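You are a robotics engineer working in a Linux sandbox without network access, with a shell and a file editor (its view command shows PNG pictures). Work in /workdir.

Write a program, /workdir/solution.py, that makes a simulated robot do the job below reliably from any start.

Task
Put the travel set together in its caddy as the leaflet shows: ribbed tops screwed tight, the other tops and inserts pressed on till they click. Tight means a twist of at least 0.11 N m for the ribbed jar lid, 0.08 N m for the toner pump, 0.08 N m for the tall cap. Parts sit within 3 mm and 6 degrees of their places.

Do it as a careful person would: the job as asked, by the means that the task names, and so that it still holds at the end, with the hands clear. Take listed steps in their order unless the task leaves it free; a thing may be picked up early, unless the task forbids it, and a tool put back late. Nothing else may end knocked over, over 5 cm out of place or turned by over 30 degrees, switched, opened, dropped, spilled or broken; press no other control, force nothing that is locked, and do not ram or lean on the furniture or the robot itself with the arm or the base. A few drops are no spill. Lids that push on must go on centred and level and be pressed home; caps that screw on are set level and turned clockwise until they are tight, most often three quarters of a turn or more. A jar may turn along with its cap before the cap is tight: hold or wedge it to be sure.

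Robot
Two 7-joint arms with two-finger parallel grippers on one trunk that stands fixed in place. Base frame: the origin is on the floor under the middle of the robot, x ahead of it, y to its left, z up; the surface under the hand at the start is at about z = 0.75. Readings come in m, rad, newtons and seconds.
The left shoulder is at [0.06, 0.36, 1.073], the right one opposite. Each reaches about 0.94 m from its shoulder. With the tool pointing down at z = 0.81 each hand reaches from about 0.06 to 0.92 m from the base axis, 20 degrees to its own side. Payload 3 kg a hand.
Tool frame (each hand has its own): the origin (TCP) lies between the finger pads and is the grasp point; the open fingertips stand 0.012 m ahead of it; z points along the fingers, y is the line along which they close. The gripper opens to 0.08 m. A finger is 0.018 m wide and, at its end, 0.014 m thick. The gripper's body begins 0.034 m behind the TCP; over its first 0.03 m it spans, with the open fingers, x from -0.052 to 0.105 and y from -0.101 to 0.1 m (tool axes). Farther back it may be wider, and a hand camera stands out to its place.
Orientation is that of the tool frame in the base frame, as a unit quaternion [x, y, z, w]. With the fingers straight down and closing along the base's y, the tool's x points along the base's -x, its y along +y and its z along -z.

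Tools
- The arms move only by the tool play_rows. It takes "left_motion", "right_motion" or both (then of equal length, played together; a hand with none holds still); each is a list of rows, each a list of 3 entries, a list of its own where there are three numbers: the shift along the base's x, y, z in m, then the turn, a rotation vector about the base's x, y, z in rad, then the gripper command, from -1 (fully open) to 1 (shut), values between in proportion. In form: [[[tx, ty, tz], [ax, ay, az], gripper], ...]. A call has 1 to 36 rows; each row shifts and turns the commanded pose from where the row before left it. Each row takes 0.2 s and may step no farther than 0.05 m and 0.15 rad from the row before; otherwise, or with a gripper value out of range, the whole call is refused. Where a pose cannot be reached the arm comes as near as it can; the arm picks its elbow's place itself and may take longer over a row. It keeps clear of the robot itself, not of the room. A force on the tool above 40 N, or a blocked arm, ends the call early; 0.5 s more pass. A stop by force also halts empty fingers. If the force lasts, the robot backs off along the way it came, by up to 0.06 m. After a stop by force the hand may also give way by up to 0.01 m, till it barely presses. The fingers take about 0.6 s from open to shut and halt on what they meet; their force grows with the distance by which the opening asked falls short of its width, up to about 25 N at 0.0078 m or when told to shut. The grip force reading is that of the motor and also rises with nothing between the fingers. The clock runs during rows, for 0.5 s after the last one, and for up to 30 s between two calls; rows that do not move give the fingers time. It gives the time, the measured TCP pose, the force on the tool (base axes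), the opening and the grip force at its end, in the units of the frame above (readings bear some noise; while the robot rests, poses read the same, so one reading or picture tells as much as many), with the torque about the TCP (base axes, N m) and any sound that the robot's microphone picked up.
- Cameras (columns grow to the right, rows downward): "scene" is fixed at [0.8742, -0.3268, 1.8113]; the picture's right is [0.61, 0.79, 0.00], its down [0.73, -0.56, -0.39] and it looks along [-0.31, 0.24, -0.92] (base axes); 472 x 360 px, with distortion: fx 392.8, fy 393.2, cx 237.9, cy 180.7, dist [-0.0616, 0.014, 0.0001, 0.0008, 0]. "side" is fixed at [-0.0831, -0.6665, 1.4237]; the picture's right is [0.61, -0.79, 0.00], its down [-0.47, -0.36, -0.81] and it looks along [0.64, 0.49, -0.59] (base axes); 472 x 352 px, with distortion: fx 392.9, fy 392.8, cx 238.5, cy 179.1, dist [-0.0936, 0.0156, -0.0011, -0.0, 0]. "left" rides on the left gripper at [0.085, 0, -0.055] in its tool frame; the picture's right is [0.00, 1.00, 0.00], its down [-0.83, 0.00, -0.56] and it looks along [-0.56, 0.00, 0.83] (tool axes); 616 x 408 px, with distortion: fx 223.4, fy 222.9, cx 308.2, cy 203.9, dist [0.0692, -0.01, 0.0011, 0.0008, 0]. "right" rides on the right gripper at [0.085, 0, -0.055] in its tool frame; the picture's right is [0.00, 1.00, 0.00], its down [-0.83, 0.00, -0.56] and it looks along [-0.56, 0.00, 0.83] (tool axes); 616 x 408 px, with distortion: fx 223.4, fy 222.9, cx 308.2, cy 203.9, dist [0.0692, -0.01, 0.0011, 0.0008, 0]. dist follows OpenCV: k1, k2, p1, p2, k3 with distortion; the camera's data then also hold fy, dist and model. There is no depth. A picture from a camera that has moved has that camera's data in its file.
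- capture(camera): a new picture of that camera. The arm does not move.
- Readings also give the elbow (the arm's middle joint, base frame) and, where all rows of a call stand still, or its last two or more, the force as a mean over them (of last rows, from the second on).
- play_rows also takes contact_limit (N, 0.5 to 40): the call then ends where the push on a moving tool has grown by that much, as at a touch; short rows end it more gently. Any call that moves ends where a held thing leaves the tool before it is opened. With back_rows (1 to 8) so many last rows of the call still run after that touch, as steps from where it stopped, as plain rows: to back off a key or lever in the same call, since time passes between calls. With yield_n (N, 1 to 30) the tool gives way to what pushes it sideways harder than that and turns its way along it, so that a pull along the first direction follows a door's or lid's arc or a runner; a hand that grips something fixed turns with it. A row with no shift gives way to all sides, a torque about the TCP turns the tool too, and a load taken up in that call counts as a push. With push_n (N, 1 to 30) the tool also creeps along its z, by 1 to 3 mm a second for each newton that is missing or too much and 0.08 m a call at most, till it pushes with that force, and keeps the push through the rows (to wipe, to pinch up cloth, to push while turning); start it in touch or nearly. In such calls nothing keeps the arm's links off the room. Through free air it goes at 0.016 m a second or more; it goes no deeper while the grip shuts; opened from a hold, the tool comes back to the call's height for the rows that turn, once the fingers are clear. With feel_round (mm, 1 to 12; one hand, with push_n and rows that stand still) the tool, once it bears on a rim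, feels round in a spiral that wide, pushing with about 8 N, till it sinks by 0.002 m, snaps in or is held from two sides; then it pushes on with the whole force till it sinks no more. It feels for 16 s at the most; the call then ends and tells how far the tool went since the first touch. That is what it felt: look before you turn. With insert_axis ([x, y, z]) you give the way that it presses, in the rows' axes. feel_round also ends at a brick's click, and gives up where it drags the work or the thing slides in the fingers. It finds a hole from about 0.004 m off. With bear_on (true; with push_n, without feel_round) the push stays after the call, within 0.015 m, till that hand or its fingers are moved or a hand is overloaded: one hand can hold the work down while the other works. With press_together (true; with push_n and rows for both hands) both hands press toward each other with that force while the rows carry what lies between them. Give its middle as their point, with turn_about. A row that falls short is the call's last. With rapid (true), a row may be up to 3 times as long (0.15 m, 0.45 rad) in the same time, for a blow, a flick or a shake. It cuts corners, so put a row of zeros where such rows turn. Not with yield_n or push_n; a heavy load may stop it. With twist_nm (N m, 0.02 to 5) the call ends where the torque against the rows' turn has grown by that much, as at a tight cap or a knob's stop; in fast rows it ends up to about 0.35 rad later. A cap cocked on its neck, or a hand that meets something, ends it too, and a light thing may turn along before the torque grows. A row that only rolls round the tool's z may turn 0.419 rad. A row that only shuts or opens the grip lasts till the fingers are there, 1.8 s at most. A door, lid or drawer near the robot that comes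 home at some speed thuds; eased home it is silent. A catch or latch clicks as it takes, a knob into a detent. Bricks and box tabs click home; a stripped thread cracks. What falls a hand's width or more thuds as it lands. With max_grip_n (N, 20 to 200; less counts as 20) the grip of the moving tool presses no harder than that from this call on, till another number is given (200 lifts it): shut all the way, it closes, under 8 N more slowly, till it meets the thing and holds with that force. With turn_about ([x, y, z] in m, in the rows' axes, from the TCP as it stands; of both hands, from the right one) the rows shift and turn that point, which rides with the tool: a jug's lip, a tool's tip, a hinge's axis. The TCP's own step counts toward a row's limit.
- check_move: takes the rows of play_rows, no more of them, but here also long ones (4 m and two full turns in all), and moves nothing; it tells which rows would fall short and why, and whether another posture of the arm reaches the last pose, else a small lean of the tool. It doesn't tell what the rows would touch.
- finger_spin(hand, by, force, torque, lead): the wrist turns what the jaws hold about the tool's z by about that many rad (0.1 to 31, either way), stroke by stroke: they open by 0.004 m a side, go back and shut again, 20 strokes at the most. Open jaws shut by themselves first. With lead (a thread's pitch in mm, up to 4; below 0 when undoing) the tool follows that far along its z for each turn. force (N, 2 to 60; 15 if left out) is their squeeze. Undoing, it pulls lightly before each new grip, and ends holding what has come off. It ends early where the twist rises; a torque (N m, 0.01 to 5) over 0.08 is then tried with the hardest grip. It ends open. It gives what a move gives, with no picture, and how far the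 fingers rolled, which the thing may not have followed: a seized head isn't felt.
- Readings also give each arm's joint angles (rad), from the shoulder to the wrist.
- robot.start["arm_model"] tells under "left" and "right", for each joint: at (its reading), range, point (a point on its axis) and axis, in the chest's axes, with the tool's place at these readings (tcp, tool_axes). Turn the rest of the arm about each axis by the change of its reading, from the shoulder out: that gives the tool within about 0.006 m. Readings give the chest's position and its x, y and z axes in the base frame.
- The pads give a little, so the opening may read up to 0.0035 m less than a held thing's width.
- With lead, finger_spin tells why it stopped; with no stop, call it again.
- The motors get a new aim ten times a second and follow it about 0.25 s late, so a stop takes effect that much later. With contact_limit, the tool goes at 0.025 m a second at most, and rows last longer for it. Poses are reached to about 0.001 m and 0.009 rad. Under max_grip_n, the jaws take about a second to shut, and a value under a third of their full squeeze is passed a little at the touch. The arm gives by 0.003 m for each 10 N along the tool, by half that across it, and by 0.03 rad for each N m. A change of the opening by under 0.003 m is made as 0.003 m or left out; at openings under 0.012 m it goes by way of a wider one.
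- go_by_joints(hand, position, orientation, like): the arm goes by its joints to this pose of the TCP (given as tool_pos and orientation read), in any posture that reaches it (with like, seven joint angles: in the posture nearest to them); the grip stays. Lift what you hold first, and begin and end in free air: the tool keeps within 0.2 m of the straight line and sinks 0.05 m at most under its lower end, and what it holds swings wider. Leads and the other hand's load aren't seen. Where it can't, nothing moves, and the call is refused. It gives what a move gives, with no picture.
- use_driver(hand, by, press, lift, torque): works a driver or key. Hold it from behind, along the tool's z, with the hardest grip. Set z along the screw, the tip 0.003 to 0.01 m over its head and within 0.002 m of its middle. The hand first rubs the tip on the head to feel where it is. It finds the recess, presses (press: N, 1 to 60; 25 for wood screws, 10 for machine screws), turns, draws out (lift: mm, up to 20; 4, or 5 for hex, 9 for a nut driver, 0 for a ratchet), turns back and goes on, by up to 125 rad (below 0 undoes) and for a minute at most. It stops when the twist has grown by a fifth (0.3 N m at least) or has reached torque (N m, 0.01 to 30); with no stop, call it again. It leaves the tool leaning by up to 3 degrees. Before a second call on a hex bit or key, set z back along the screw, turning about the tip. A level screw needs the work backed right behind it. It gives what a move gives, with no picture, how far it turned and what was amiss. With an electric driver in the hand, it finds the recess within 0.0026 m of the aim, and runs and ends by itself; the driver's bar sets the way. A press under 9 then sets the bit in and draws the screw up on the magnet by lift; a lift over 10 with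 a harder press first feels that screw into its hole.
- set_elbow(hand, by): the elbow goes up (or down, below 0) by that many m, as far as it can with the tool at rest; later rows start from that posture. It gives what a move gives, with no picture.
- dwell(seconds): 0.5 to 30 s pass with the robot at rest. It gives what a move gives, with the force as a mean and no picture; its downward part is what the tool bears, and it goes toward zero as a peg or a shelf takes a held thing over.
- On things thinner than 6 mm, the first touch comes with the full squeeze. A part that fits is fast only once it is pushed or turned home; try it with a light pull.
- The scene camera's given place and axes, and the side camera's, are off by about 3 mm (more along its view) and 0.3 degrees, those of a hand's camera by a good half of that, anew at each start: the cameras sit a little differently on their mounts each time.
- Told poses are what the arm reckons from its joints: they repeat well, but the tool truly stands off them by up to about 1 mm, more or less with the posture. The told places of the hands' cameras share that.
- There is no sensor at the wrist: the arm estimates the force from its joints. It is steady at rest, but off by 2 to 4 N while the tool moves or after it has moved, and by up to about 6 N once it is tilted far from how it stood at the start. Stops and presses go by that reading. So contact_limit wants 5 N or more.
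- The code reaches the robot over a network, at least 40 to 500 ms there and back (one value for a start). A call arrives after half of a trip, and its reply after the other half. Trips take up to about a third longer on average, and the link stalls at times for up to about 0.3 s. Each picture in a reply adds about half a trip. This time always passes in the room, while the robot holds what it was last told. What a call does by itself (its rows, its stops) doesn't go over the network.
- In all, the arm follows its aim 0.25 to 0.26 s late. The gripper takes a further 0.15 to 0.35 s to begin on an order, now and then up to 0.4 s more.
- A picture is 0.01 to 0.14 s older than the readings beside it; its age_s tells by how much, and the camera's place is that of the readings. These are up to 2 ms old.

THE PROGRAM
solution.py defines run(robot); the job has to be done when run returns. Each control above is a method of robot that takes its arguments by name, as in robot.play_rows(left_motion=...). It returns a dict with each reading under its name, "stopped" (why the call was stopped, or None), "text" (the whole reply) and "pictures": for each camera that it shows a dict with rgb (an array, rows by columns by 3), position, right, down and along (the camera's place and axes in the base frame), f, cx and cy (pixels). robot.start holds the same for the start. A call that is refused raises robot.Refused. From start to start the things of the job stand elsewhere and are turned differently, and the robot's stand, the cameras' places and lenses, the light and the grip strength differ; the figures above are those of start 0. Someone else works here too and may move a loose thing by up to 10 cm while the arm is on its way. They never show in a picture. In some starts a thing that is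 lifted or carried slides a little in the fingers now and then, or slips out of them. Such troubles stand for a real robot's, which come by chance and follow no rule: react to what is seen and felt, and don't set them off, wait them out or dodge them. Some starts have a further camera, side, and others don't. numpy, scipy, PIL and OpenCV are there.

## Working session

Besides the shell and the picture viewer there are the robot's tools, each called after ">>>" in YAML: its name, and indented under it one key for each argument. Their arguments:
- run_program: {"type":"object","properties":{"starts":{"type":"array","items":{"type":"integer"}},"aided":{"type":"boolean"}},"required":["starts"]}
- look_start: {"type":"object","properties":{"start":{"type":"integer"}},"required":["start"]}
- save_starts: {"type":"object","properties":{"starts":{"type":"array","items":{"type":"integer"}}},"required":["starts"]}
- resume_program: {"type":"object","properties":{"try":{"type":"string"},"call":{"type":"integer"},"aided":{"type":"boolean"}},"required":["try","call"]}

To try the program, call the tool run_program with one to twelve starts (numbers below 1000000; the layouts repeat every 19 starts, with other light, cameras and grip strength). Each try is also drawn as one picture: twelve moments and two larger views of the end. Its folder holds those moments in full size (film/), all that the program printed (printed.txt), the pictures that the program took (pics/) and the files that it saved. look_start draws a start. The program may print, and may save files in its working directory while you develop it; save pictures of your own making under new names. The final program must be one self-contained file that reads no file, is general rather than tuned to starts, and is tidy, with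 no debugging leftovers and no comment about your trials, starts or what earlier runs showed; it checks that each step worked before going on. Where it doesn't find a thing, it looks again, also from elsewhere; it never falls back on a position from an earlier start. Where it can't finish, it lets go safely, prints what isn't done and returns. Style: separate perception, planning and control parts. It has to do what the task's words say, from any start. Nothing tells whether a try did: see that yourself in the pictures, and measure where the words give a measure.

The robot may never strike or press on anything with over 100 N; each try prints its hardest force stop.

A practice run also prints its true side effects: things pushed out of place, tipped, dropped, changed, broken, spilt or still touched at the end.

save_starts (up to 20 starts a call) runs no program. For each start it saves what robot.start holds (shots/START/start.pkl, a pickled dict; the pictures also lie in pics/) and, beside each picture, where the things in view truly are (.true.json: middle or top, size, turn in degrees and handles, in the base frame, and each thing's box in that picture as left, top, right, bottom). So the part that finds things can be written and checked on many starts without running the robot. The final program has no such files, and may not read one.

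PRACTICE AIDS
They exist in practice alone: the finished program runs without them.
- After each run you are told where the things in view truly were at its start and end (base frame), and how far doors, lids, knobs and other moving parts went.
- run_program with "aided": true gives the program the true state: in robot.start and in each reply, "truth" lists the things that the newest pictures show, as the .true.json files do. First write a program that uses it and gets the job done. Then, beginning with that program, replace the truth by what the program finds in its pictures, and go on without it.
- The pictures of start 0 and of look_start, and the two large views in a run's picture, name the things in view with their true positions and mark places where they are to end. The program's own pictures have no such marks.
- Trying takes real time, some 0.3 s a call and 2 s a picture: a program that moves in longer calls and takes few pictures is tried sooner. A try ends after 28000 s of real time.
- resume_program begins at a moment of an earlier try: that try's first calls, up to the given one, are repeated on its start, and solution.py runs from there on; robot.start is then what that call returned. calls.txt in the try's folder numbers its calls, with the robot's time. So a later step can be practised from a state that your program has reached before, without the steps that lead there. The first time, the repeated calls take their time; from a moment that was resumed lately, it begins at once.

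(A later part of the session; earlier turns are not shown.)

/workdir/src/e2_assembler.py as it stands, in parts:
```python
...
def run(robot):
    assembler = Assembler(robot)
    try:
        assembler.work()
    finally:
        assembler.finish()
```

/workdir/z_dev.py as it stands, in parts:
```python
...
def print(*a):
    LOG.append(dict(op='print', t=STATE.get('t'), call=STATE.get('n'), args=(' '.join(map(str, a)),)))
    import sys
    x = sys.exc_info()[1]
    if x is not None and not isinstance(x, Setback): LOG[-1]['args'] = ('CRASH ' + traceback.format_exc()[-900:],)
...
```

>>> run_program:
  starts: [0,3,5,8,11,14,16,18]
  aided: true

```text
start 0: the program ran to its end; ended at 3206 s after 1384 calls; force stops 0; side effects: ts ball on the floor; picture: runs/041_start0/film.png
truly, at the start (base frame, m): travel caddy middle [0.58, -0.167, 0.762], turned -92.0 degrees; square jar middle [0.566, -0.008, 0.776], turned -147.0 degrees; cream refill middle [0.573, 0.151, 0.779], turned 156.0 degrees; toner bottle middle [0.656, -0.01, 0.798], turned 145.0 degrees; lip balm middle [0.586, 0.09, 0.781], turned -67.0 degrees; roller bottle middle [0.461, 0.131, 0.788], turned -28.0 degrees; roller ball middle [0.608, -0.314, 0.766], turned -21.0 degrees; talc shaker middle [0.531, -0.339, 0.789], turned 40.0 degrees; brush handle middle [0.602, -0.412, 0.783], turned 142.0 degrees; ribbed jar lid middle [0.436, 0.009, 0.767], turned -159.0 degrees; toner pump middle [0.505, 0.216, 0.769], turned 147.0 degrees; pump button middle [0.439, 0.189, 0.763], turned 26.0 degrees; narrow cover middle [0.701, 0.3, 0.762], turned -89.0 degrees; balm cap middle [0.549, 0.272, 0.76], turned 1.0 degrees; ball holder middle [0.474, 0.074, 0.766], turned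 3.0 degrees; tall cap middle [0.457, -0.315, 0.772], turned -173.0 degrees
truly, at the end (base frame, m): travel caddy middle [0.579, -0.167, 0.762], turned -93.0 degrees; square jar middle [0.549, -0.097, 0.776], turned -93.0 degrees; cream refill middle [0.55, -0.096, 0.783], turned 103.0 degrees; toner bottle middle [0.618, -0.101, 0.798], turned 177.0 degrees; lip balm middle [0.545, -0.165, 0.781], turned -119.0 degrees; roller bottle middle [0.613, -0.169, 0.788], turned -48.0 degrees; roller ball middle [0.204, -0.317, 0.01], turned -106.0 degrees; talc shaker middle [0.61, -0.237, 0.789], turned 41.0 degrees; brush handle middle [0.542, -0.232, 0.783], turned 175.0 degrees; ribbed jar lid middle [0.549, -0.097, 0.8], turned 81.0 degrees; toner pump middle [0.618, -0.101, 0.815], turned 18.0 degrees; pump button middle [0.618, -0.101, 0.857], turned -3.0 degrees; narrow cover middle [0.618, -0.101, 0.857], turned -142.0 degrees; balm cap middle [0.545, -0.165, 0.8], turned -67.0 degrees; ball holder middle [0.613, -0.169, 0.823], turned -15.0 degrees; tall cap middle [0.451, -0.307, 0.771], turned 174.0 degrees
t=3206 cpu=483 setbacks=33 Not done: roller ball, tall cap.

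start 3: the program ran to its end; ended at 3673 s after 1628 calls; force stops 0; side effects: ts ball on the floor; picture: runs/041_start3/film.png
truly, at the start (base frame, m): travel caddy middle [0.49, -0.116, 0.762], turned 117.0 degrees; square jar middle [0.484, 0.093, 0.776], turned 155.0 degrees; cream refill middle [0.435, 0.169, 0.779], turned 167.0 degrees; toner bottle middle [0.609, 0.207, 0.798], turned 175.0 degrees; lip balm middle [0.503, 0.194, 0.781], turned -37.0 degrees; roller bottle middle [0.583, 0.15, 0.788], turned -90.0 degrees; roller ball middle [0.46, -0.269, 0.766], turned 12.0 degrees; talc shaker middle [0.577, -0.288, 0.789], turned 24.0 degrees; brush handle middle [0.544, -0.358, 0.783], turned 49.0 degrees; ribbed jar lid middle [0.415, 0.073, 0.767], turned -90.0 degrees; toner pump middle [0.526, 0.269, 0.769], turned 20.0 degrees; pump button middle [0.41, 0.21, 0.763], turned -90.0 degrees; narrow cover middle [0.637, 0.089, 0.764], turned -99.0 degrees; balm cap middle [0.483, 0.286, 0.767], turned 89.0 degrees; ball holder middle [0.563, 0.099, 0.766], turned 82.0 degrees; tall cap middle [0.395, -0.427, 0.774], turned -29.0 degrees
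truly, at the end (base frame, m): travel caddy middle [0.491, -0.116, 0.762], turned 117.0 degrees; square jar middle [0.552, -0.161, 0.776], turned 116.0 degrees; cream refill middle [0.552, -0.161, 0.783], turned 126.0 degrees; toner bottle middle [0.492, -0.192, 0.798], turned 117.0 degrees; lip balm middle [0.521, -0.101, 0.781], turned -6.0 degrees; roller bottle middle [0.461, -0.132, 0.788], turned -119.0 degrees; roller ball middle [-0.05, -0.927, 0.01], turned -100.0 degrees; talc shaker middle [0.43, -0.071, 0.789], turned 101.0 degrees; brush handle middle [0.49, -0.04, 0.783], turned 117.0 degrees; ribbed jar lid middle [0.552, -0.161, 0.8], turned 154.0 degrees; toner pump middle [0.492, -0.192, 0.815], turned -99.0 degrees; pump button middle [0.492, -0.192, 0.857], turned -101.0 degrees; narrow cover middle [0.492, -0.192, 0.857], turned 112.0 degrees; balm cap middle [0.521, -0.101, 0.8], turned 10.0 degrees; ball holder middle [0.461, -0.132, 0.823], turned 13.0 degrees; tall cap middle [0.395, -0.427, 0.774], turned -29.0 degrees
t=3673 cpu=739 setbacks=30 Not done: roller ball, tall cap.

start 5: the program ran to its end; ended at 1579 s after 881 calls; force stops 0; side effects: none; picture: runs/041_start5/film.png
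truly, at the start (base frame, m): travel caddy middle [0.603, -0.186, 0.762], turned -73.0 degrees; square jar middle [0.607, 0.009, 0.776], turned 76.0 degrees; cream refill middle [0.547, 0.092, 0.779], turned -168.0 degrees; toner bottle middle [0.709, 0.067, 0.798], turned 163.0 degrees; lip balm middle [0.694, 0.17, 0.781], turned 88.0 degrees; roller bottle middle [0.585, 0.178, 0.788], turned -37.0 degrees; roller ball middle [0.529, -0.341, 0.766], turned 145.0 degrees; talc shaker middle [0.497, -0.413, 0.789], turned -120.0 degrees; brush handle middle [0.55, -0.499, 0.783], turned -163.0 degrees; ribbed jar lid middle [0.515, 0.023, 0.767], turned -90.0 degrees; toner pump middle [0.714, 0.22, 0.769], turned 78.0 degrees; pump button middle [0.649, 0.159, 0.763], turned -59.0 degrees; narrow cover middle [0.477, 0.202, 0.768], turned 75.0 degrees; balm cap middle [0.665, 0.248, 0.767], turned 151.0 degrees; ball holder middle [0.595, 0.1, 0.766], turned -90.0 degrees; tall cap middle [0.687, -0.493, 0.774], turned -108.0 degrees
truly, at the end (base frame, m): travel caddy middle [0.605, -0.187, 0.762], turned -74.0 degrees; square jar middle [0.555, -0.131, 0.776], turned 106.0 degrees; cream refill middle [0.556, -0.131, 0.783], turned 150.0 degrees; toner bottle middle [0.62, -0.112, 0.798], turned -164.0 degrees; lip balm middle [0.573, -0.197, 0.781], turned 90.0 degrees; roller bottle middle [0.638, -0.177, 0.788], turned -171.0 degrees; roller ball middle [0.639, -0.176, 0.833], turned 10.0 degrees; talc shaker middle [0.657, -0.243, 0.789], turned -145.0 degrees; brush handle middle [0.591, -0.262, 0.783], turned -131.0 degrees; ribbed jar lid middle [0.555, -0.131, 0.8], turned 167.0 degrees; toner pump middle [0.62, -0.112, 0.815], turned 35.0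 degrees; pump button middle [0.62, -0.112, 0.857], turned -45.0 degrees; narrow cover middle [0.62, -0.112, 0.857], turned 62.0 degrees; balm cap middle [0.573, -0.197, 0.8], turned 105.0 degrees; ball holder middle [0.638, -0.177, 0.823], turned 142.0 degrees; tall cap middle [0.638, -0.177, 0.831], turned 92.0 degrees
t=1579 cpu=166 setbacks=12 The travel set is complete.

start 8: the program ran to its end; ended at 3341 s after 1370 calls; force stops 0; side effects: none; picture: runs/041_start8/film.png
truly, at the start (base frame, m): travel caddy middle [0.548, -0.129, 0.762], turned -91.0 degrees; square jar middle [0.487, 0.053, 0.776], turned 111.0 degrees; cream refill middle [0.398, 0.17, 0.779], turned -158.0 degrees; toner bottle middle [0.567, 0.085, 0.798], turned -88.0 degrees; lip balm middle [0.548, 0.194, 0.781], turned 152.0 degrees; roller bottle middle [0.466, 0.167, 0.788], turned 113.0 degrees; roller ball middle [0.473, -0.304, 0.766], turned -14.0 degrees; talc shaker middle [0.459, -0.455, 0.789], turned 121.0 degrees; brush handle middle [0.517, -0.272, 0.783], turned 107.0 degrees; ribbed jar lid middle [0.4, 0.079, 0.767], turned -88.0 degrees; toner pump middle [0.569, 0.328, 0.763], turned 71.0 degrees; pump button middle [0.407, 0.224, 0.763], turned -143.0 degrees; narrow cover middle [0.424, 0.329, 0.763], turned 2.0 degrees; balm cap middle [0.512, 0.272, 0.767], turned 44.0 degrees; ball holder middle [0.565, 0.015, 0.76], turned -6.0 degrees; tall cap middle [0.535, -0.353, 0.774], turned 82.0 degrees
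truly, at the end (base frame, m): travel caddy middle [0.55, -0.13, 0.762], turned -92.0 degrees; square jar middle [0.518, -0.061, 0.776], turned 179.0 degrees; cream refill middle [0.518, -0.061, 0.783], turned 152.0 degrees; toner bottle middle [0.586, -0.062, 0.798], turned -91.0 degrees; lip balm middle [0.517, -0.128, 0.781], turned 126.0 degrees; roller bottle middle [0.584, -0.131, 0.788], turned -57.0 degrees; roller ball middle [0.583, -0.131, 0.834], turned -87.0 degrees; talc shaker middle [0.581, -0.198, 0.789], turned 133.0 degrees; brush handle middle [0.514, -0.196, 0.783], turned 112.0 degrees; ribbed jar lid middle [0.518, -0.061, 0.8], turned 153.0 degrees; toner pump middle [0.586, -0.062, 0.815], turned 89.0 degrees; pump button middle [0.586, -0.062, 0.857], turned -163.0 degrees; narrow cover middle [0.586, -0.062, 0.857], turned -176.0 degrees; balm cap middle [0.517, -0.128, 0.8], turned 92.0 degrees; ball holder middle [0.584, -0.131, 0.824], turned -109.0 degrees; tall cap middle [0.584, -0.131, 0.831], turned -81.0 degrees
t=3341 cpu=728 setbacks=15 The travel set is complete.

start 11: the program ran to its end; ended at 1133 s after 609 calls; force stops 0; side effects: none; picture: runs/041_start11/film.png
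truly, at the start (base frame, m): travel caddy middle [0.582, -0.078, 0.762], turned -90.0 degrees; square jar middle [0.535, 0.075, 0.776], turned -62.0 degrees; cream refill middle [0.634, 0.096, 0.779], turned 66.0 degrees; toner bottle middle [0.483, 0.245, 0.798], turned 11.0 degrees; lip balm middle [0.562, 0.161, 0.781], turned 164.0 degrees; roller bottle middle [0.657, 0.185, 0.788], turned -125.0 degrees; roller ball middle [0.625, -0.344, 0.766], turned -118.0 degrees; talc shaker middle [0.645, -0.275, 0.789], turned -117.0 degrees; brush handle middle [0.572, -0.199, 0.775], turned -44.0 degrees; ribbed jar lid middle [0.465, 0.123, 0.767], turned -90.0 degrees; toner pump middle [0.641, 0.343, 0.769], turned 79.0 degrees; pump button middle [0.585, 0.196, 0.763], turned 178.0 degrees; narrow cover middle [0.562, 0.313, 0.768], turned 128.0 degrees; balm cap middle [0.508, 0.371, 0.76], turned -176.0 degrees; ball holder middle [0.566, 0.254, 0.766], turned 170.0 degrees; tall cap middle [0.446, -0.329, 0.774], turned -87.0 degrees
truly, at the end (base frame, m): travel caddy middle [0.583, -0.078, 0.762], turned -91.0 degrees; square jar middle [0.551, -0.01, 0.776], turned -90.0 degrees; cream refill middle [0.551, -0.01, 0.783], turned 45.0 degrees; toner bottle middle [0.62, -0.01, 0.798], turned -2.0 degrees; lip balm middle [0.549, -0.077, 0.781], turned 112.0 degrees; roller bottle middle [0.618, -0.079, 0.788], turned 11.0 degrees; roller ball middle [0.618, -0.079, 0.833], turned 104.0 degrees; talc shaker middle [0.616, -0.147, 0.789], turned -96.0 degrees; brush handle middle [0.547, -0.145, 0.783], turned -133.0 degrees; ribbed jar lid middle [0.551, -0.01, 0.8], turned 170.0 degrees; toner pump middle [0.62, -0.01, 0.815], turned -131.0 degrees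; pump button middle [0.62, -0.01, 0.857], turned 142.0 degrees; narrow cover middle [0.62, -0.01, 0.857], turned 123.0 degrees; balm cap middle [0.549, -0.077, 0.8], turned 22.0 degrees; ball holder middle [0.618, -0.079, 0.823], turned -7.0 degrees; tall cap middle [0.618, -0.079, 0.831], turned 79.0 degrees
t=1134 cpu=117 setbacks=4 The travel set is complete.

start 14: the program ran to its end; ended at 1954 s after 930 calls; force stops 0; side effects: none; picture: runs/041_start14/film.png
truly, at the start (base frame, m): travel caddy middle [0.596, -0.121, 0.762], turned -89.0 degrees; square jar middle [0.558, 0.211, 0.776], turned -58.0 degrees; cream refill middle [0.473, 0.154, 0.779], turned 52.0 degrees; toner bottle middle [0.543, 0.101, 0.798], turned -137.0 degrees; lip balm middle [0.629, 0.204, 0.781], turned 178.0 degrees; roller bottle middle [0.613, 0.13, 0.788], turned 154.0 degrees; roller ball middle [0.647, -0.259, 0.76], turned -171.0 degrees; talc shaker middle [0.464, -0.425, 0.789], turned -101.0 degrees; brush handle middle [0.653, -0.415, 0.783], turned 54.0 degrees; ribbed jar lid middle [0.461, 0.087, 0.767], turned -94.0 degrees; toner pump middle [0.423, 0.214, 0.769], turned -127.0 degrees; pump button middle [0.456, 0.024, 0.757], turned 142.0 degrees; narrow cover middle [0.446, 0.301, 0.768], turned 63.0 degrees; balm cap middle [0.583, 0.288, 0.767], turned 130.0 degrees; ball holder middle [0.63, 0.022, 0.763], turned 125.0 degrees; tall cap middle [0.441, -0.34, 0.774], turned 80.0 degrees
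truly, at the end (base frame, m): travel caddy middle [0.597, -0.121, 0.762], turned -89.0 degrees; square jar middle [0.562, -0.053, 0.776], turned -90.0 degrees; cream refill middle [0.562, -0.053, 0.783], turned 14.0 degrees; toner bottle middle [0.631, -0.052, 0.798], turned 180.0 degrees; lip balm middle [0.563, -0.121, 0.781], turned 174.0 degrees; roller bottle middle [0.631, -0.12, 0.788], turned -31.0 degrees; roller ball middle [0.631, -0.121, 0.833], turned 167.0 degrees; talc shaker middle [0.632, -0.189, 0.789], turned -112.0 degrees; brush handle middle [0.564, -0.189, 0.783], turned -19.0 degrees; ribbed jar lid middle [0.562, -0.053, 0.8], turned 155.0 degrees; toner pump middle [0.631, -0.052, 0.815], turned -98.0 degrees; pump button middle [0.631, -0.052, 0.857], turned 106.0 degrees; narrow cover middle [0.631, -0.052, 0.857], turned 102.0 degrees; balm cap middle [0.563, -0.121, 0.8], turned 67.0 degrees; ball holder middle [0.631, -0.12, 0.823], turned -93.0 degrees; tall cap middle [0.631, -0.12, 0.831], turned -141.0 degrees
t=1954 cpu=262 setbacks=13 The travel set is complete.

start 16: the program ran to its end; ended at 2367 s after 1074 calls; force stops 0; side effects: lotion green tipped; lotion pink tipped; spray tipped; lotion green on the floor; lotion green/cap on the floor; lotion pink on the floor; picture: runs/041_start16/film.png
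truly, at the start (base frame, m): travel caddy middle [0.59, -0.02, 0.762], turned -90.0 degrees; square jar middle [0.526, 0.248, 0.776], turned 179.0 degrees; cream refill middle [0.571, 0.17, 0.779], turned 108.0 degrees; toner bottle middle [0.634, 0.134, 0.798], turned 107.0 degrees; lip balm middle [0.586, 0.24, 0.781], turned -115.0 degrees; roller bottle middle [0.656, 0.287, 0.788], turned -170.0 degrees; roller ball middle [0.487, -0.231, 0.766], turned 20.0 degrees; talc shaker middle [0.49, -0.332, 0.789], turned 86.0 degrees; brush handle middle [0.622, -0.154, 0.777], turned 102.0 degrees; ribbed jar lid middle [0.465, 0.173, 0.767], turned -90.0 degrees; toner pump middle [0.455, 0.345, 0.769], turned -72.0 degrees; pump button middle [0.584, 0.319, 0.763], turned -11.0 degrees; narrow cover middle [0.524, 0.372, 0.768], turned 154.0 degrees; balm cap middle [0.405, 0.404, 0.76], turned 68.0 degrees; ball holder middle [0.439, 0.112, 0.76], turned 163.0 degrees; tall cap middle [0.504, -0.157, 0.772], turned 110.0 degrees
truly, at the end (base frame, m): travel caddy middle [0.59, -0.02, 0.762], turned -91.0 degrees; square jar middle [0.558, 0.049, 0.776], turned 89.0 degrees; cream refill middle [0.557, 0.049, 0.783], turned 90.0 degrees; toner bottle middle [0.627, 0.048, 0.798], turned 89.0 degrees; lip balm middle [0.556, -0.019, 0.781], turned -147.0 degrees; roller bottle middle [0.625, -0.021, 0.788], turned 139.0 degrees; roller ball middle [0.487, -0.231, 0.766], turned 20.0 degrees; talc shaker middle [0.622, -0.088, 0.789], turned 73.0 degrees; brush handle middle [0.555, -0.087, 0.783], turned 107.0 degrees; ribbed jar lid middle [0.558, 0.049, 0.8], turned 168.0 degrees; toner pump middle [0.627, 0.048, 0.815], turned 179.0 degrees; pump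 button middle [0.627, 0.048, 0.857], turned -35.0 degrees; narrow cover middle [0.627, 0.048, 0.857], turned 20.0 degrees; balm cap middle [0.556, -0.019, 0.8], turned 11.0 degrees; ball holder middle [0.624, -0.02, 0.828], turned 161.0 degrees; tall cap middle [0.504, -0.157, 0.772], turned 110.0 degrees
t=2367 cpu=395 setbacks=19 Not done: ball holder, roller ball, tall cap.

start 18: the program ran to its end; ended at 1391 s after 665 calls; force stops 0; side effects: none; picture: runs/041_start18/film.png
truly, at the start (base frame, m): travel caddy middle [0.579, -0.083, 0.762], turned -91.0 degrees; square jar middle [0.55, 0.123, 0.776], turned -90.0 degrees; cream refill middle [0.46, 0.195, 0.779], turned -90.0 degrees; toner bottle middle [0.512, 0.216, 0.798], turned -91.0 degrees; lip balm middle [0.608, 0.104, 0.781], turned 43.0 degrees; roller bottle middle [0.593, 0.253, 0.788], turned -161.0 degrees; roller ball middle [0.596, -0.233, 0.766], turned -131.0 degrees; talc shaker middle [0.656, -0.242, 0.789], turned 84.0 degrees; brush handle middle [0.52, -0.358, 0.783], turned -98.0 degrees; ribbed jar lid middle [0.475, 0.076, 0.767], turned 173.0 degrees; toner pump middle [0.604, 0.305, 0.769], turned -159.0 degrees; pump button middle [0.5, 0.261, 0.763], turned 54.0 degrees; narrow cover middle [0.498, 0.314, 0.768], turned -53.0 degrees; balm cap middle [0.414, 0.164, 0.764], turned 171.0 degrees; ball holder middle [0.653, 0.215, 0.766], turned 70.0 degrees; tall cap middle [0.489, -0.297, 0.774], turned 165.0 degrees
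truly, at the end (base frame, m): travel caddy middle [0.579, -0.083, 0.762], turned -92.0 degrees; square jar middle [0.548, -0.014, 0.776], turned -92.0 degrees; cream refill middle [0.548, -0.014, 0.783], turned -121.0 degrees; toner bottle middle [0.616, -0.017, 0.798], turned -92.0 degrees; lip balm middle [0.545, -0.082, 0.781], turned 23.0 degrees; roller bottle middle [0.613, -0.085, 0.788], turned 52.0 degrees; roller ball middle [0.613, -0.084, 0.833], turned 85.0 degrees; talc shaker middle [0.61, -0.153, 0.789], turned 100.0 degrees; brush handle middle [0.544, -0.15, 0.783], turned -54.0 degrees; ribbed jar lid middle [0.548, -0.014, 0.8], turned 107.0 degrees; toner pump middle [0.616, -0.017, 0.815], turned -55.0 degrees; pump button middle [0.616, -0.017, 0.857], turned -4.0 degrees; narrow cover middle [0.616, -0.017, 0.857], turned -129.0 degrees; balm cap middle [0.545, -0.082, 0.8], turned 134.0 degrees; ball holder middle [0.613, -0.085, 0.823], turned -101.0 degrees; tall cap middle [0.613, -0.085, 0.831], turned -174.0 degrees
t=1391 cpu=113 setbacks=4 The travel set is complete.
```

View /workdir/runs/041_start16/film.png

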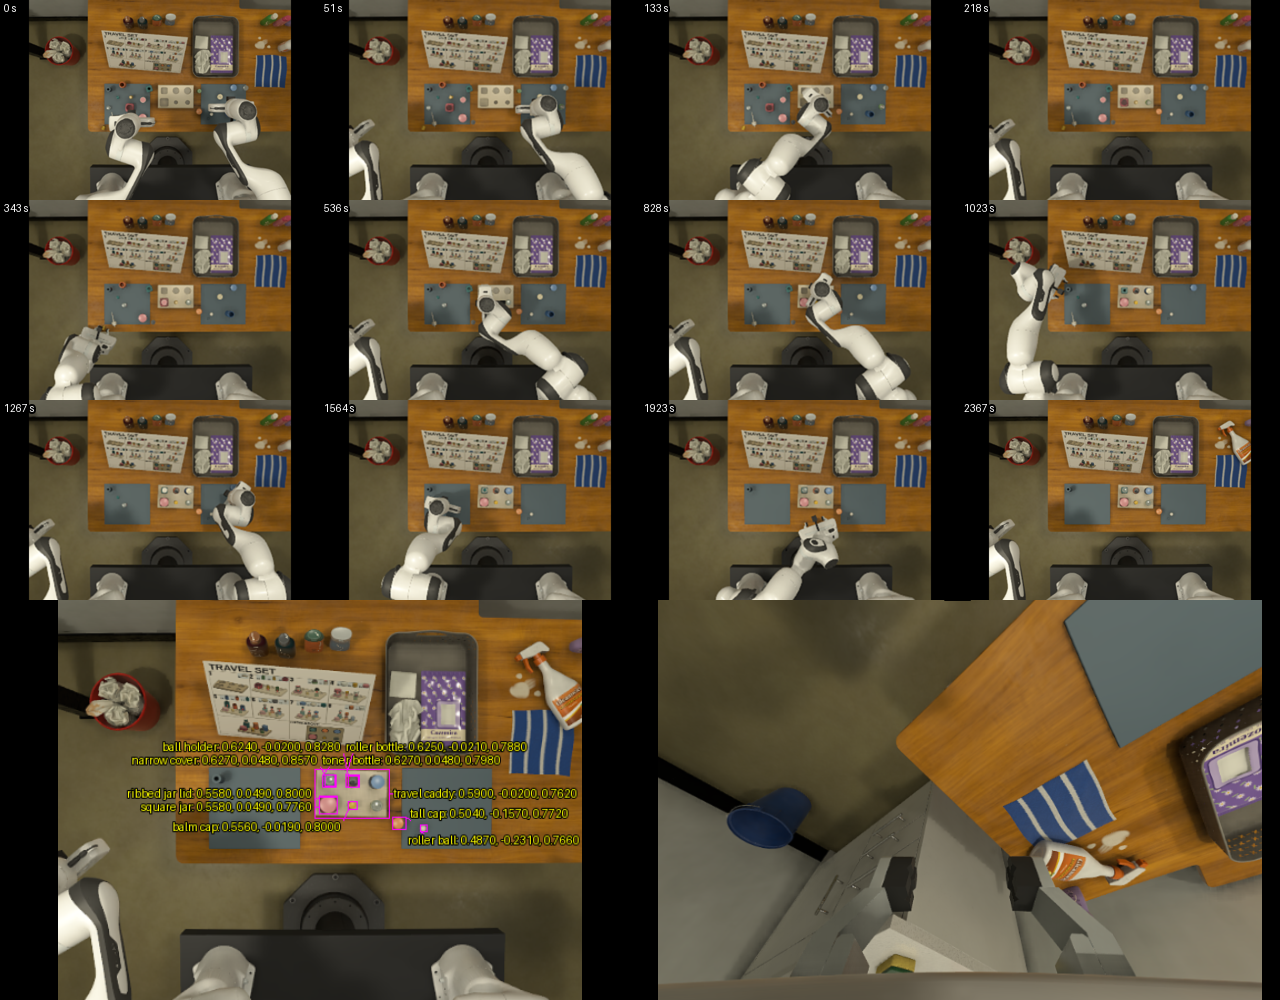

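```bash
cd /workdir; python summ.py 41_16 | cut -c1-7000
```

```text
Traceback (most recent call last):
  File "/workdir/summ.py", line 39, in <module>
    for r in ([a] if '_' in a else ['%s_%s'%(a,d.split('start')[-1]) for d in sorted(glob.glob('runs/%03d_start*'%int(a)))]): summary(r)
                                                                                                                              ~~~~~~~^^^
  File "/workdir/summ.py", line 20, in summary
    if res is None or res[6]!='seat' or res[1]!=a[0]: out.append('%d plan %s: %s'%(e['call'],a[0],res and '%s %s w%.0f'%(res[1] if res[1]!=a[0] else '',res[6],res[5]*1000)))
                      ~~~^^^
TypeError: 'bool' object is not subscriptable
```

```bash
cd /workdir && sed -i 's/if res is None or res\[6\]/if not res or res[6]/' summ.py && python summ.py 41_16 | cut -c1-9000
```

```text
== 41_16 grip 27: 136 plan balm cap:  floor w20 | 141 plan balm cap:  floor w20 | 145 Setback: the narrow cover has been moved. | 145 search ('narrow cover',) | 151 found narrow cover e=[ 0.  -0.7  0.6] tilt 0/0 | 151 plan balm cap:  floor w20 | REFUSED go_by_joints | 163 Setback: the balm cap slipped out of the fingers. | 163 search ('balm cap',) | 171 found balm cap e=[0.5 0.2 0.1] tilt 90/89 | 171 plan balm cap:  floor w20 | 175 plan balm cap:  floor w20 | 191 plan balm cap:  floor w20 | 244 Setback: the jar lid slipped out of the fingers. | 244 search ('jar lid',) | 251 found jar lid none | 261 found jar lid none | 272 found jar lid none | screw lid True 475/451 z800 | 330 Setback: the talc shaker slipped out of the fingers. | 330 search ('talc shaker',) | 336 found talc shaker e=[ 0.7 -0.4 -0.1] tilt 0/0 | 366 Setback: the roller bottle slipped out of the fingers. | 366 search ('roller bottle',) | 373 found roller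 bottle e=[-0.6 -0.6  0.1] tilt 0/0 | 438 Setback: the ball holder slipped out of the fingers. | 438 search ('ball holder',) | 444 found ball holder none | 454 found ball holder e=[ 56.4  16.5 -60.4] tilt 117/48 | 454 plan ball holder:  floor w26 | 460 t979 confirm ball holder False: e=[ 56.4  16.5 -60.4] tilt 117/48 -> none | 460 Setback: the ball holder has been moved. | 460 search ('ball holder',) | 466 found ball holder e=[ 127.4 -113.6  -65.1] tilt 90/48 | 466 plan ball holder: False | 492 found ball holder e=[-84.2 298.4 -62.3] tilt 0/48 | toner pump e=[ 0.3 -0.8  0.3] tilt 90/89 | pump button e=[-0.1 -0.8  0.6] tilt 0/0 | narrow cover e=[-0.2 -0.3  0.7] tilt 0/0 | 492 found talc cap p=[ 643. -360.  766.] tilt 0 | roller ball e=[-0.3 -1.  -0.3] tilt 0/0 | tall cap e=[-0.2 -0.7 -1.1] tilt 14/13 | 497 t1083 confirm ball holder False: e=[-84.2 298.4 -62.3] tilt 0/48 -> none | 497 Setback: the ball holder has been moved. | 497 search ('ball holder',) | 503 found ball holder e=[ 11.4 388.7 -64.3] tilt 90/48 | 503 plan ball holder: False | 503 plan toner pump:  stand w27 | screw pump True 645/540 z815 | 592 Setback: the talc cap slipped out of the fingers. | 592 search ('talc cap',) | 598 found talc cap p=[ 608. -151.  761.] tilt 0 | 598 plan talc cap:  floor w37 | 616 Setback: the talc cap is not quite where it seemed to be. | 616 plan talc cap:  floor w37 | 635 plan talc cap:  floor w37 | 640 Setback: the talc cap is not quite where it seemed to be. | 640 plan talc cap:  floor w37 | 656 plan talc cap:  floor w37 | 722 Setback: the narrow cover slipped out of the fingers. | 722 search ('narrow cover',) | 729 found narrow cover e=[ 0.1 -0.3 -1. ] tilt 90/90 | 729 plan narrow cover:  floor w26 | 738 t1609 grip_seen narrow cover d=[ 1.3 -0.  -1.9] rot 0.0 | 744 plan narrow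 cover:  floor w26 | 764 Setback: the ball holder has been moved. | 764 search ('ball holder',) | 773 found ball holder none | 783 found ball holder e=[ 20.   -4.1 -41.8] tilt 77/44 | 799 feel narrow cover short -0.5 x5 | 810 plan ball holder:  floor w26 | 814 t1759 confirm ball holder False: e=[ 20.   -5.1 -41.8] tilt 77/44 -> none | 814 Setback: the ball holder has been moved. | 814 search ('ball holder',) | 820 found ball holder none | 830 found ball holder none | 843 found ball holder none | 848 t1830 measure_seated ball holder none | 874 found ball holder none | 874 found roller ball e=[-0.3 -1.1 -0.2] tilt 0/0 | tall cap e=[-0.4 -0.6 -1.2] tilt 15/13 | 874 search ('ball holder',) | 881 found ball holder none | 891 found ball holder none | 904 found ball holder none | 908 t1959 measure_seated ball holder e=[-1.  -0.2 -4.2] tilt 1/44 | 915 t1973 confirm ball holder False: e=[-1.  -0.2 -4.2] tilt 1/44 -> none | 915 Setback: the ball holder has been moved. | 915 search ('ball holder',) | 922 found ball holder none | 932 found ball holder e=[ 251.1 -616.4  -61.7] tilt 104/44 | 932 plan ball holder:  floor w26 | 938 t2045 confirm ball holder False: e=[ 251.1 -616.4  -61.7] tilt 104/44 -> none | 938 Setback: the ball holder has been moved. | 938 search ('ball holder',) | 941 heard thud, thud | 944 found ball holder none | 956 found ball holder none | 969 found ball holder e=[ 21.9  -4.  -42.1] tilt 84/44 | 969 plan ball holder:  floor w26 | 973 t2115 confirm ball holder False: e=[ 21.9  -4.  -42.1] tilt 84/44 -> none | 973 Setback: the ball holder has been moved. | 973 search ('ball holder',) | 982 found ball holder none | 992 found ball holder e=[ 60.9  17.1 -64.5] tilt 50/44 | 992 plan ball holder: talc shaker with the talc cap floor w37 | 996 Setback: the ball holder has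 been moved. | 996 search ('ball holder',) | 1002 found ball holder e=[ 210.7 -109.3  -61.1] tilt 99/44 | 1002 plan ball holder: None | 1020 plan ball holder: None | 1046 found ball holder none | 1046 found roller ball e=[-0.5 -0.7 -0.2] tilt 0/0 | tall cap e=[-0.6 -0.5 -1. ] tilt 15/13 | 1046 search ('ball holder',) | 1052 found ball holder e=[  64.7 -244.2  -63.8] tilt 74/44 | 1052 plan ball holder:  floor w26 | 1058 t2330 confirm ball holder False: e=[  64.7 -244.2  -63.8] tilt 74/44 -> none | 1058 Setback: the ball holder has been moved. | 1058 search ('ball holder',) | 1066 found ball holder e=[ 100.9 -191.9  -64.6] tilt 87/44 | 1066 plan ball holder: None | 1073 Not done: ball holder, roller ball, tall cap.
```

```bash
cd /workdir && cat > brief.py <<'E'
import subprocess,sys,re
for r in sys.argv[1:]:
    t=subprocess.run(['python','summ.py',r],capture_output=True,text=True).stdout
    t=t.replace('Setback: the ','!').replace(' slipped out of the fingers.',' SLIP').replace(' is not quite where it seemed to be.',' notquite').replace(' has been moved.',' moved').replace('  ',' ')
    items=[i for i in t.strip().split(' | ') if not re.match(r"\d+ search|screw \w+ True|REFUSED|[a-z ]+ [ep]=",i)]
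    items=[re.sub(r'e=\[([^\]]*)\]',lambda m:'e%.0f'%max(abs(float(x)) for x in m.group(1).split()),re.sub(r' t\d+ ',' ',i)) for i in items]
    print('|'.join(items).replace('plan ','>').replace('found ','F ').replace('floor ','f').replace('tilt ','t'))
E
python brief.py 41_0 41_3 41_8 | cut -c1-5200
```

```text
== 41_0 grip 26: 54 !lip balm SLIP|60 F lip balm e1 t0/0|75 feel lip balm short -0.2 x3|91 !square jar SLIP|97 F square jar e2 t0/0|147 feel cream refill short -1.9 x1|161 heard thud|162 !wide cover SLIP|168 F wide cover p=[ 575. -370. 763.] t0|185 >balm cap: fw20|190 >balm cap: fw20|235 !jar lid SLIP|241 F jar lid none|253 F jar lid none|264 F jar lid none|326 feel talc shaker short 21.1 x27|358 grip_seen talc shaker d=[-0.4 0. 21.4] rot 0.1|437 >toner pump: stand w27|448 !toner pump SLIP|457 F toner pump e1 t0/0|519 heard thud|520 heard thud, thud|520 !talc cap SLIP|526 F talc cap p=[ 669. -291. 761.] t0|roller ball none|532 F roller ball none|542 F roller ball none|553 F roller ball none|558 measure_seated roller ball e823 t0/122|558 >talc cap: fw37|594 confirm roller ball True: e823 t0/122 -> e824 t0/122|598 !fingers did not get hold of the roller ball.|604 confirm roller ball False: e824 t0/122 -> none|604 !roller ball moved|611 F roller ball none|621 F roller ball none|632 F roller ball none|639 measure_seated roller ball e822 t0/122|645 confirm roller ball True: e822 t0/122 -> e824 t0/122|649 !fingers did not get hold of the roller ball.|655 confirm roller ball True: e824 t0/122 -> e825 t0/122|659 !fingers did not get hold of the roller ball.|667 confirm roller ball False: e825 t0/122 -> none|667 !roller ball moved|696 F pump button e0 t0/0|696 F roller ball none|702 F roller ball none|712 F roller ball e774 t0/122|712 >roller ball: talc shaker with the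 talc cap fw37|730 confirm roller ball False: e774 t0/122 -> none|730 !roller ball moved|736 F roller ball none|746 F roller ball none|757 F roller ball e750 t0/122|761 confirm roller ball False: e750 t0/122 -> none|761 !roller ball moved|767 F roller ball none|777 F roller ball none|788 F roller ball none|792 measure_seated roller ball e823 t0/122|796 confirm roller ball True: e823 t0/122 -> e822 t0/122|800 !fingers did not get hold of the roller ball.|806 confirm roller ball False: e822 t0/122 -> none|806 !roller ball moved|813 F roller ball none|823 F roller ball none|834 F roller ball none|841 measure_seated roller ball e822 t0/122|845 confirm roller ball True: e822 t0/122 -> e822 t0/122|849 !fingers did not get hold of the roller ball.|862 !talc shaker with the talc cap SLIP|868 F talc shaker with the talc cap p=[ 609. -238. 797.] t0|916 click narrow cover True x7|927 confirm roller ball True: e822 t0/122 -> e824 t0/122|931 !fingers did not get hold of the roller ball.|938 confirm roller ball True: e824 t0/122 -> e772 t0/122|938 !roller ball notquite|938 >roller ball: roller bottle with the ball holder fw26|944 !roller ball moved|950 F roller ball none|960 F roller ball none|973 F roller ball e770 t0/122|978 !roller ball moved|984 F roller ball none|994 F roller ball none|1007 F roller ball none|1032 F roller ball none|1042 F roller ball none|1053 F roller ball none|1060 measure_seated roller ball e822 t0/122|1064 confirm roller ball False: e822 t0/122 -> none|1064 !roller ball moved|1070 F roller ball none|1080 F roller ball none|1091 F roller ball e750 t0/122|1091 >roller ball: None|1120 F roller ball none|1129 F roller ball none|1139 F roller ball none|1152 F roller ball none|1156 measure_seated roller ball e823 t0/122|1162 confirm roller ball True: e823 t0/122 ->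 e772 t0/122|1162 !roller ball notquite|1167 confirm roller ball False: e772 t0/122 -> none|1167 !roller ball moved|1173 F roller ball e756 t0/122|1179 confirm roller ball True: e756 t0/122 -> e755 t0/122|1183 !fingers did not get hold of the roller ball.|1188 confirm roller ball False: e755 t0/122 -> none|1188 !roller ball moved|1194 F roller ball none|1204 F roller ball none|1217 F roller ball none|1224 measure_seated roller ball e823 t0/122|1230 confirm roller ball True: e823 t0/122 -> e823 t0/122|1234 !fingers did not get hold of the roller ball.|1238 confirm roller ball True: e823 t0/122 -> e769 t0/122|1238 !roller ball notquite|1238 >roller ball: None|1269 F roller ball none|1275 F roller ball none|1285 F roller ball none|1296 F roller ball none|1301 measure_seated roller ball e822 t0/122|1307 confirm roller ball True: e822 t0/122 -> e824 t0/122|1311 !fingers did not get hold of the roller ball.|1315 confirm roller ball True: e824 t0/122 -> e822 t0/122|1319 !fingers did not get hold of the roller ball.|1325 confirm roller ball True: e822 t0/122 -> e772 t0/122|1325 !roller ball notquite|1333 confirm roller ball False: e772 t0/122 -> none|1333 !roller ball moved|1339 F roller ball none|1349 F roller ball none|1360 F roller ball none|1365 measure_seated roller ball e822 t0/122|1370 confirm roller ball True: e822 t0/122 -> e822 t0/122|1374 !fingers did not get hold of the roller ball.|1384 Not done: roller ball, tall cap.
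== 41_3 grip 44: 36 !brush handle SLIP|42 F brush handle e0 t90/90|42 >brush handle: fw23|56 >brush handle: fw23|101 !lip balm SLIP|111 F lip balm e1 t90/89|111 >lip balm: fw19|115 confirm lip balm True: e1 t90/89 -> e16 t96/89|115 !lip balm notquite|115 >lip balm: fw19|120 !lip balm notquite|120 >lip balm: fw19|130 grip_seen lip balm d=[-0.2 0. -2.1] rot 0.0|209 !wide cover notquite|237 heard thud|238 !balm cap SLIP|244 F balm cap e1 t0/0|318 STOP stopped in row 6 (right hand): the held thing left the tool; the comma|318 !talc shaker SLIP|319 heard thud, thud|326 F talc shaker e2 t90/86|326 >talc shaker: fw38|335 !talc shaker SLIP|341 F talc shaker e0 t90/90|341 >talc shaker: fw38|347 !roller ball moved|353 F roller ball none|363 F roller ball none|374 F roller ball none|374 >talc shaker: fw38|385 grip_seen talc shaker d=[ 1.1 -0.  1.9] rot 0.0|440 feel toner bottle short 0.4 x3|478 !ball holder SLIP|485 F ball holder none|495 F ball holder e33 t90/71|495 >ball holder: shove w21|499 confirm ball holder False: e33 t90/71 -> none|499 !ball holder moved|505 F ball holder none|515 F ball holder none|526 F ball holder e53 t90/71|526 >ball holder: square jar with the jar lid fw48|541 >ball holder: fw26|545 confirm ball holder False: e53 t90/71 -> none|545 !ball holder moved|551 F ball holder e116 t63/71|551 >ball holder: fw26|555 confirm ball holder True: e116 t63/71 -> e88 t0/71|555 !ball holder notquite|555 >ball holder: brush handle with the wide cover fw32|575 confirm ball holder False: e88 t0/71 -> none|575 !ball holder moved|602 F ball holder e218 t90/71|602 F talc cap p=[ 495. -432. 766.] t0|roller ball none|608 F roller ball none|618 F roller ball none|629 F roller ball none|629 >ball holder: fw26|633 confirm ball holder False: e218 t90/71 -> none|633 !ball holder moved|639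 F ball holder none|649 F ball holder none|662 F ball holder none|666 measure_seated ball holder none|697 feel square jar with the jar lid short 2.4 x1|702 >toner pump: stand w27|730 heard thud|731 !toner pump SLIP|738 F toner pump e1 t90/90|738 >toner pump: fw3|747 grip_seen toner pump d=[ 2.  0. -4.3] rot 15.0|754 >toner pump: stand w27|769 !toner pump SLIP|778 F toner pump e1 t1/0|833 heard thud|834 !talc cap SLIP|840 F talc cap p=[ 530. -481. 767.] t0|844 !talc cap notquite|844 >talc cap: fw37|858 >talc cap: fw37|862 !talc cap notquite|862 >talc cap: fw37|871 grip_seen talc cap d=[ 0.7 -0.1 -3.2] rot 13.9|878 >talc cap: fw37|884 confirm talc cap False: p=[ 529. -499. 775.] t90 -> none|884 !talc cap moved|890 F talc cap p=[ 540. -537. 767.] t0|894 !talc cap notquite|920 F ball holder e221 t16/48|920 F talc cap p=[ 540. -538. 767.] t0|924 !talc cap notquite|924 >talc cap: fw37|938 >talc cap: fw37|990 >narrow cover: fw26|999 grip_seen narrow cover d=[ 2.4 -0. -1.8] rot 0.0|1009 !ball holder moved|1015 F ball holder none|1025 F ball holder none|1038 F ball holder none|1042 measure_seated ball holder none|1051 heard thud|1052 !narrow cover SLIP|1058 F narrow cover e1 t0/180|1072 feel narrow cover short 18.1 x27|1100 !narrow cover is upside down.|1100 put_aside ('right',)|1102 grip_seen narrow cover d=[ 1.9 -0. -1.2] rot 0.0|1107 >narrow cover: fw26|1122 >narrow cover: fw26|1126 !narrow cover notquite|1126 >narrow cover: fw26|1165 F ball holder none|1175 F ball holder none|1186 F ball holder none|1190 measure_seated ball holder none|1216 F ball holder none|1216 F roller ball none|1223 F ball holder none|roller ball none|1233 F ball holder none|roller ball none|1246 F ball holder none|roller ball none|1250 measure_seated ball holder none|1256 F roller ball none|1266 F roller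 ball none|1277 F roller ball none|1283 F ball holder none|1293 F ball holder e49 t0/48|1293 >ball holder: None|1320 F ball holder none|1320 F roller ball none|1326 F ball holder e1 t48/48|roller ball none|1332 F roller ball none|1342 F roller ball e769 t0/129|1342 >ball holder: fw26|1346 !roller ball moved|1352 F roller ball none|1364 F roller ball none|1375 F roller ball none|1375 >ball holder: fw26|1421 F roller ball none|1431 F roller ball none|1442 F roller ball e1195 t0/129|1442 >roller ball: False|1469 F roller ball none|1476 F roller ball e1191 t0/129|1476 >roller ball: False|1476 >roller ball: None|1505 F roller ball none|1512 F roller ball none|1522 F roller ball none|1535 F roller ball e770 t0/129|1539 confirm roller ball False: e770 t0/129 -> none|1539 !roller ball moved|1545 F roller ball none|1555 F roller ball e772 t0/129|1555 >roller ball: None|1555 >roller ball: None|1581 F roller ball none|1587 F roller ball none|1597 F roller ball none|1610 F roller ball none|1615 measure_seated roller ball e822 t0/129|1619 confirm roller ball True: e822 t0/129 -> e813 t0/129|1619 !roller ball notquite|1628 Not done: roller ball, tall cap.
== 41_8 grip 38: 115 feel cream refill short -1.9 x1|290 feel ball holder short 4.2 x27|321 >toner pump: fw27|335 >toner pump: stand w27|462 !talc cap SLIP|468 F talc cap p=[599. -44. 783.] t0|468 >talc cap: fw37|473 confirm talc cap False: p=[599. -44. 783.] t0 -> none|473 !talc cap moved|480 F talc cap none|490 F talc cap p=[ 612. -127. 789.] t92|490 >talc cap: roller bottle with the ball holder fw26|494 !talc cap moved|500 F talc cap p=[513. -52. 767.] t0|500 >talc cap: False|526 F pump button e0 t0/0|526 F talc cap none|532 F talc cap p=[524. -61. 767.] t6|532 >talc cap: False|536 !talc cap moved|542 F talc cap none|552 F talc cap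 p=[594. -51. 790.] t90|641 >narrow cover: fw26|671 heard thud|672 !narrow cover SLIP|679 F narrow cover e1 t0/0|talc cap none|686 F talc cap p=[ 516. -214. 783.] t0|700 click narrow cover True x7|714 F talc cap none|724 F talc cap p=[605. -45. 781.] t0|724 >talc cap: shove w21|729 confirm talc cap False: p=[605. -45. 781.] t0 -> none|729 !talc cap moved|736 F talc cap p=[ 514. -215. 783.] t0|736 >talc cap: fw37|740 confirm talc cap False: p=[ 514. -215. 783.] t0 -> none|740 !talc cap moved|746 F talc cap none|758 F talc cap p=[ 622. -131. 784.] t0|758 >talc cap: fw37|762 confirm talc cap False: p=[ 622. -131. 784.] t0 -> none|762 !talc cap moved|768 F talc cap none|778 F talc cap p=[ 617. -130. 792.] t28|778 >talc cap: fw37|784 !talc cap notquite|784 >talc cap: toner bottle with the narrow cover fw26|788 !talc cap moved|814 F talc cap p=[ 595. -202. 789.] t90|814 >talc cap: talc shaker with the sifter fw32|818 confirm talc shaker with the sifter False: p=[ 581. -199. 794.] t0 -> none|818 !talc shaker with the sifter moved|824 F talc shaker with the sifter none|834 F talc shaker with the sifter none|847 F talc shaker with the sifter none|854 measure_seated talc shaker with the sifter none|880 F talc cap none|886 F talc cap none|talc shaker with the sifter none|896 F talc cap none|talc shaker with the sifter none|907 F talc cap p=[ 612. -140. 783.] t0|talc shaker with the sifter none|913 F talc shaker with the sifter none|923 F talc shaker with the sifter none|936 F talc shaker with the sifter none|940 measure_seated talc shaker with the sifter none|944 !talc cap moved|950 F talc cap none|960 F talc cap p=[ 583. -199. 783.] t6|984 F talc shaker with the sifter none|994 F talc shaker with the sifter none|1005 F talc shaker with the sifter none|1009 measure_seated talc shaker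 with the sifter none|1035 F talc cap none|1041 F talc cap none|talc shaker with the sifter none|1051 F talc cap p=[ 619. -128. 791.] t90|talc shaker with the sifter none|1058 F talc shaker with the sifter none|1068 F talc shaker with the sifter none|1082 F talc shaker with the sifter none|1086 measure_seated talc shaker with the sifter none|1093 F talc shaker with the sifter none|1103 F talc shaker with the sifter p=[ 582. -200. 808.] t0|1103 >talc shaker with the sifter: talc cap shove w111|1108 confirm talc cap False: p=[ 619. -128. 791.] t90 -> none|1114 F talc cap none|1124 F talc cap p=[ 613. -131. 783.] t0|1128 confirm talc shaker with the sifter False: p=[ 582. -200. 808.] t0 -> none|1128 !talc cap, talc shaker with the sifter moved|1134 F talc cap p=[589. -61. 767.] t0|talc shaker with the sifter none|1140 F talc shaker with the sifter none|1150 F talc shaker with the sifter none|1161 F talc shaker with the sifter none|1166 measure_seated talc shaker with the sifter none|1194 F talc cap none|1200 F talc cap p=[588. -61. 767.] t0|talc shaker with the sifter none|1207 F talc shaker with the sifter none|1217 F talc shaker with the sifter p=[ 583. -196. 809.] t7|1222 confirm talc shaker with the sifter False: p=[ 583. -196. 809.] t7 -> none|1222 !talc shaker with the sifter moved|1228 F talc shaker with the sifter p=[ 582. -199. 800.] t180|1228 >talc shaker with the sifter: fw38|1242 >talc shaker with the sifter: fw32|1248 confirm talc shaker with the sifter False: p=[ 484. -440. 775.] t90 -> none|1248 !talc shaker with the sifter moved|1254 F talc shaker with the sifter none|1264 F talc shaker with the sifter none|1275 F talc shaker with the sifter p=[ 581. -199. 803.] t0|1293 >talc cap: None|1322 F talc cap p=[ 477. -410. 774.] t90|1322 >talc cap: fw37|1326 >talc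 cap: fw37
```

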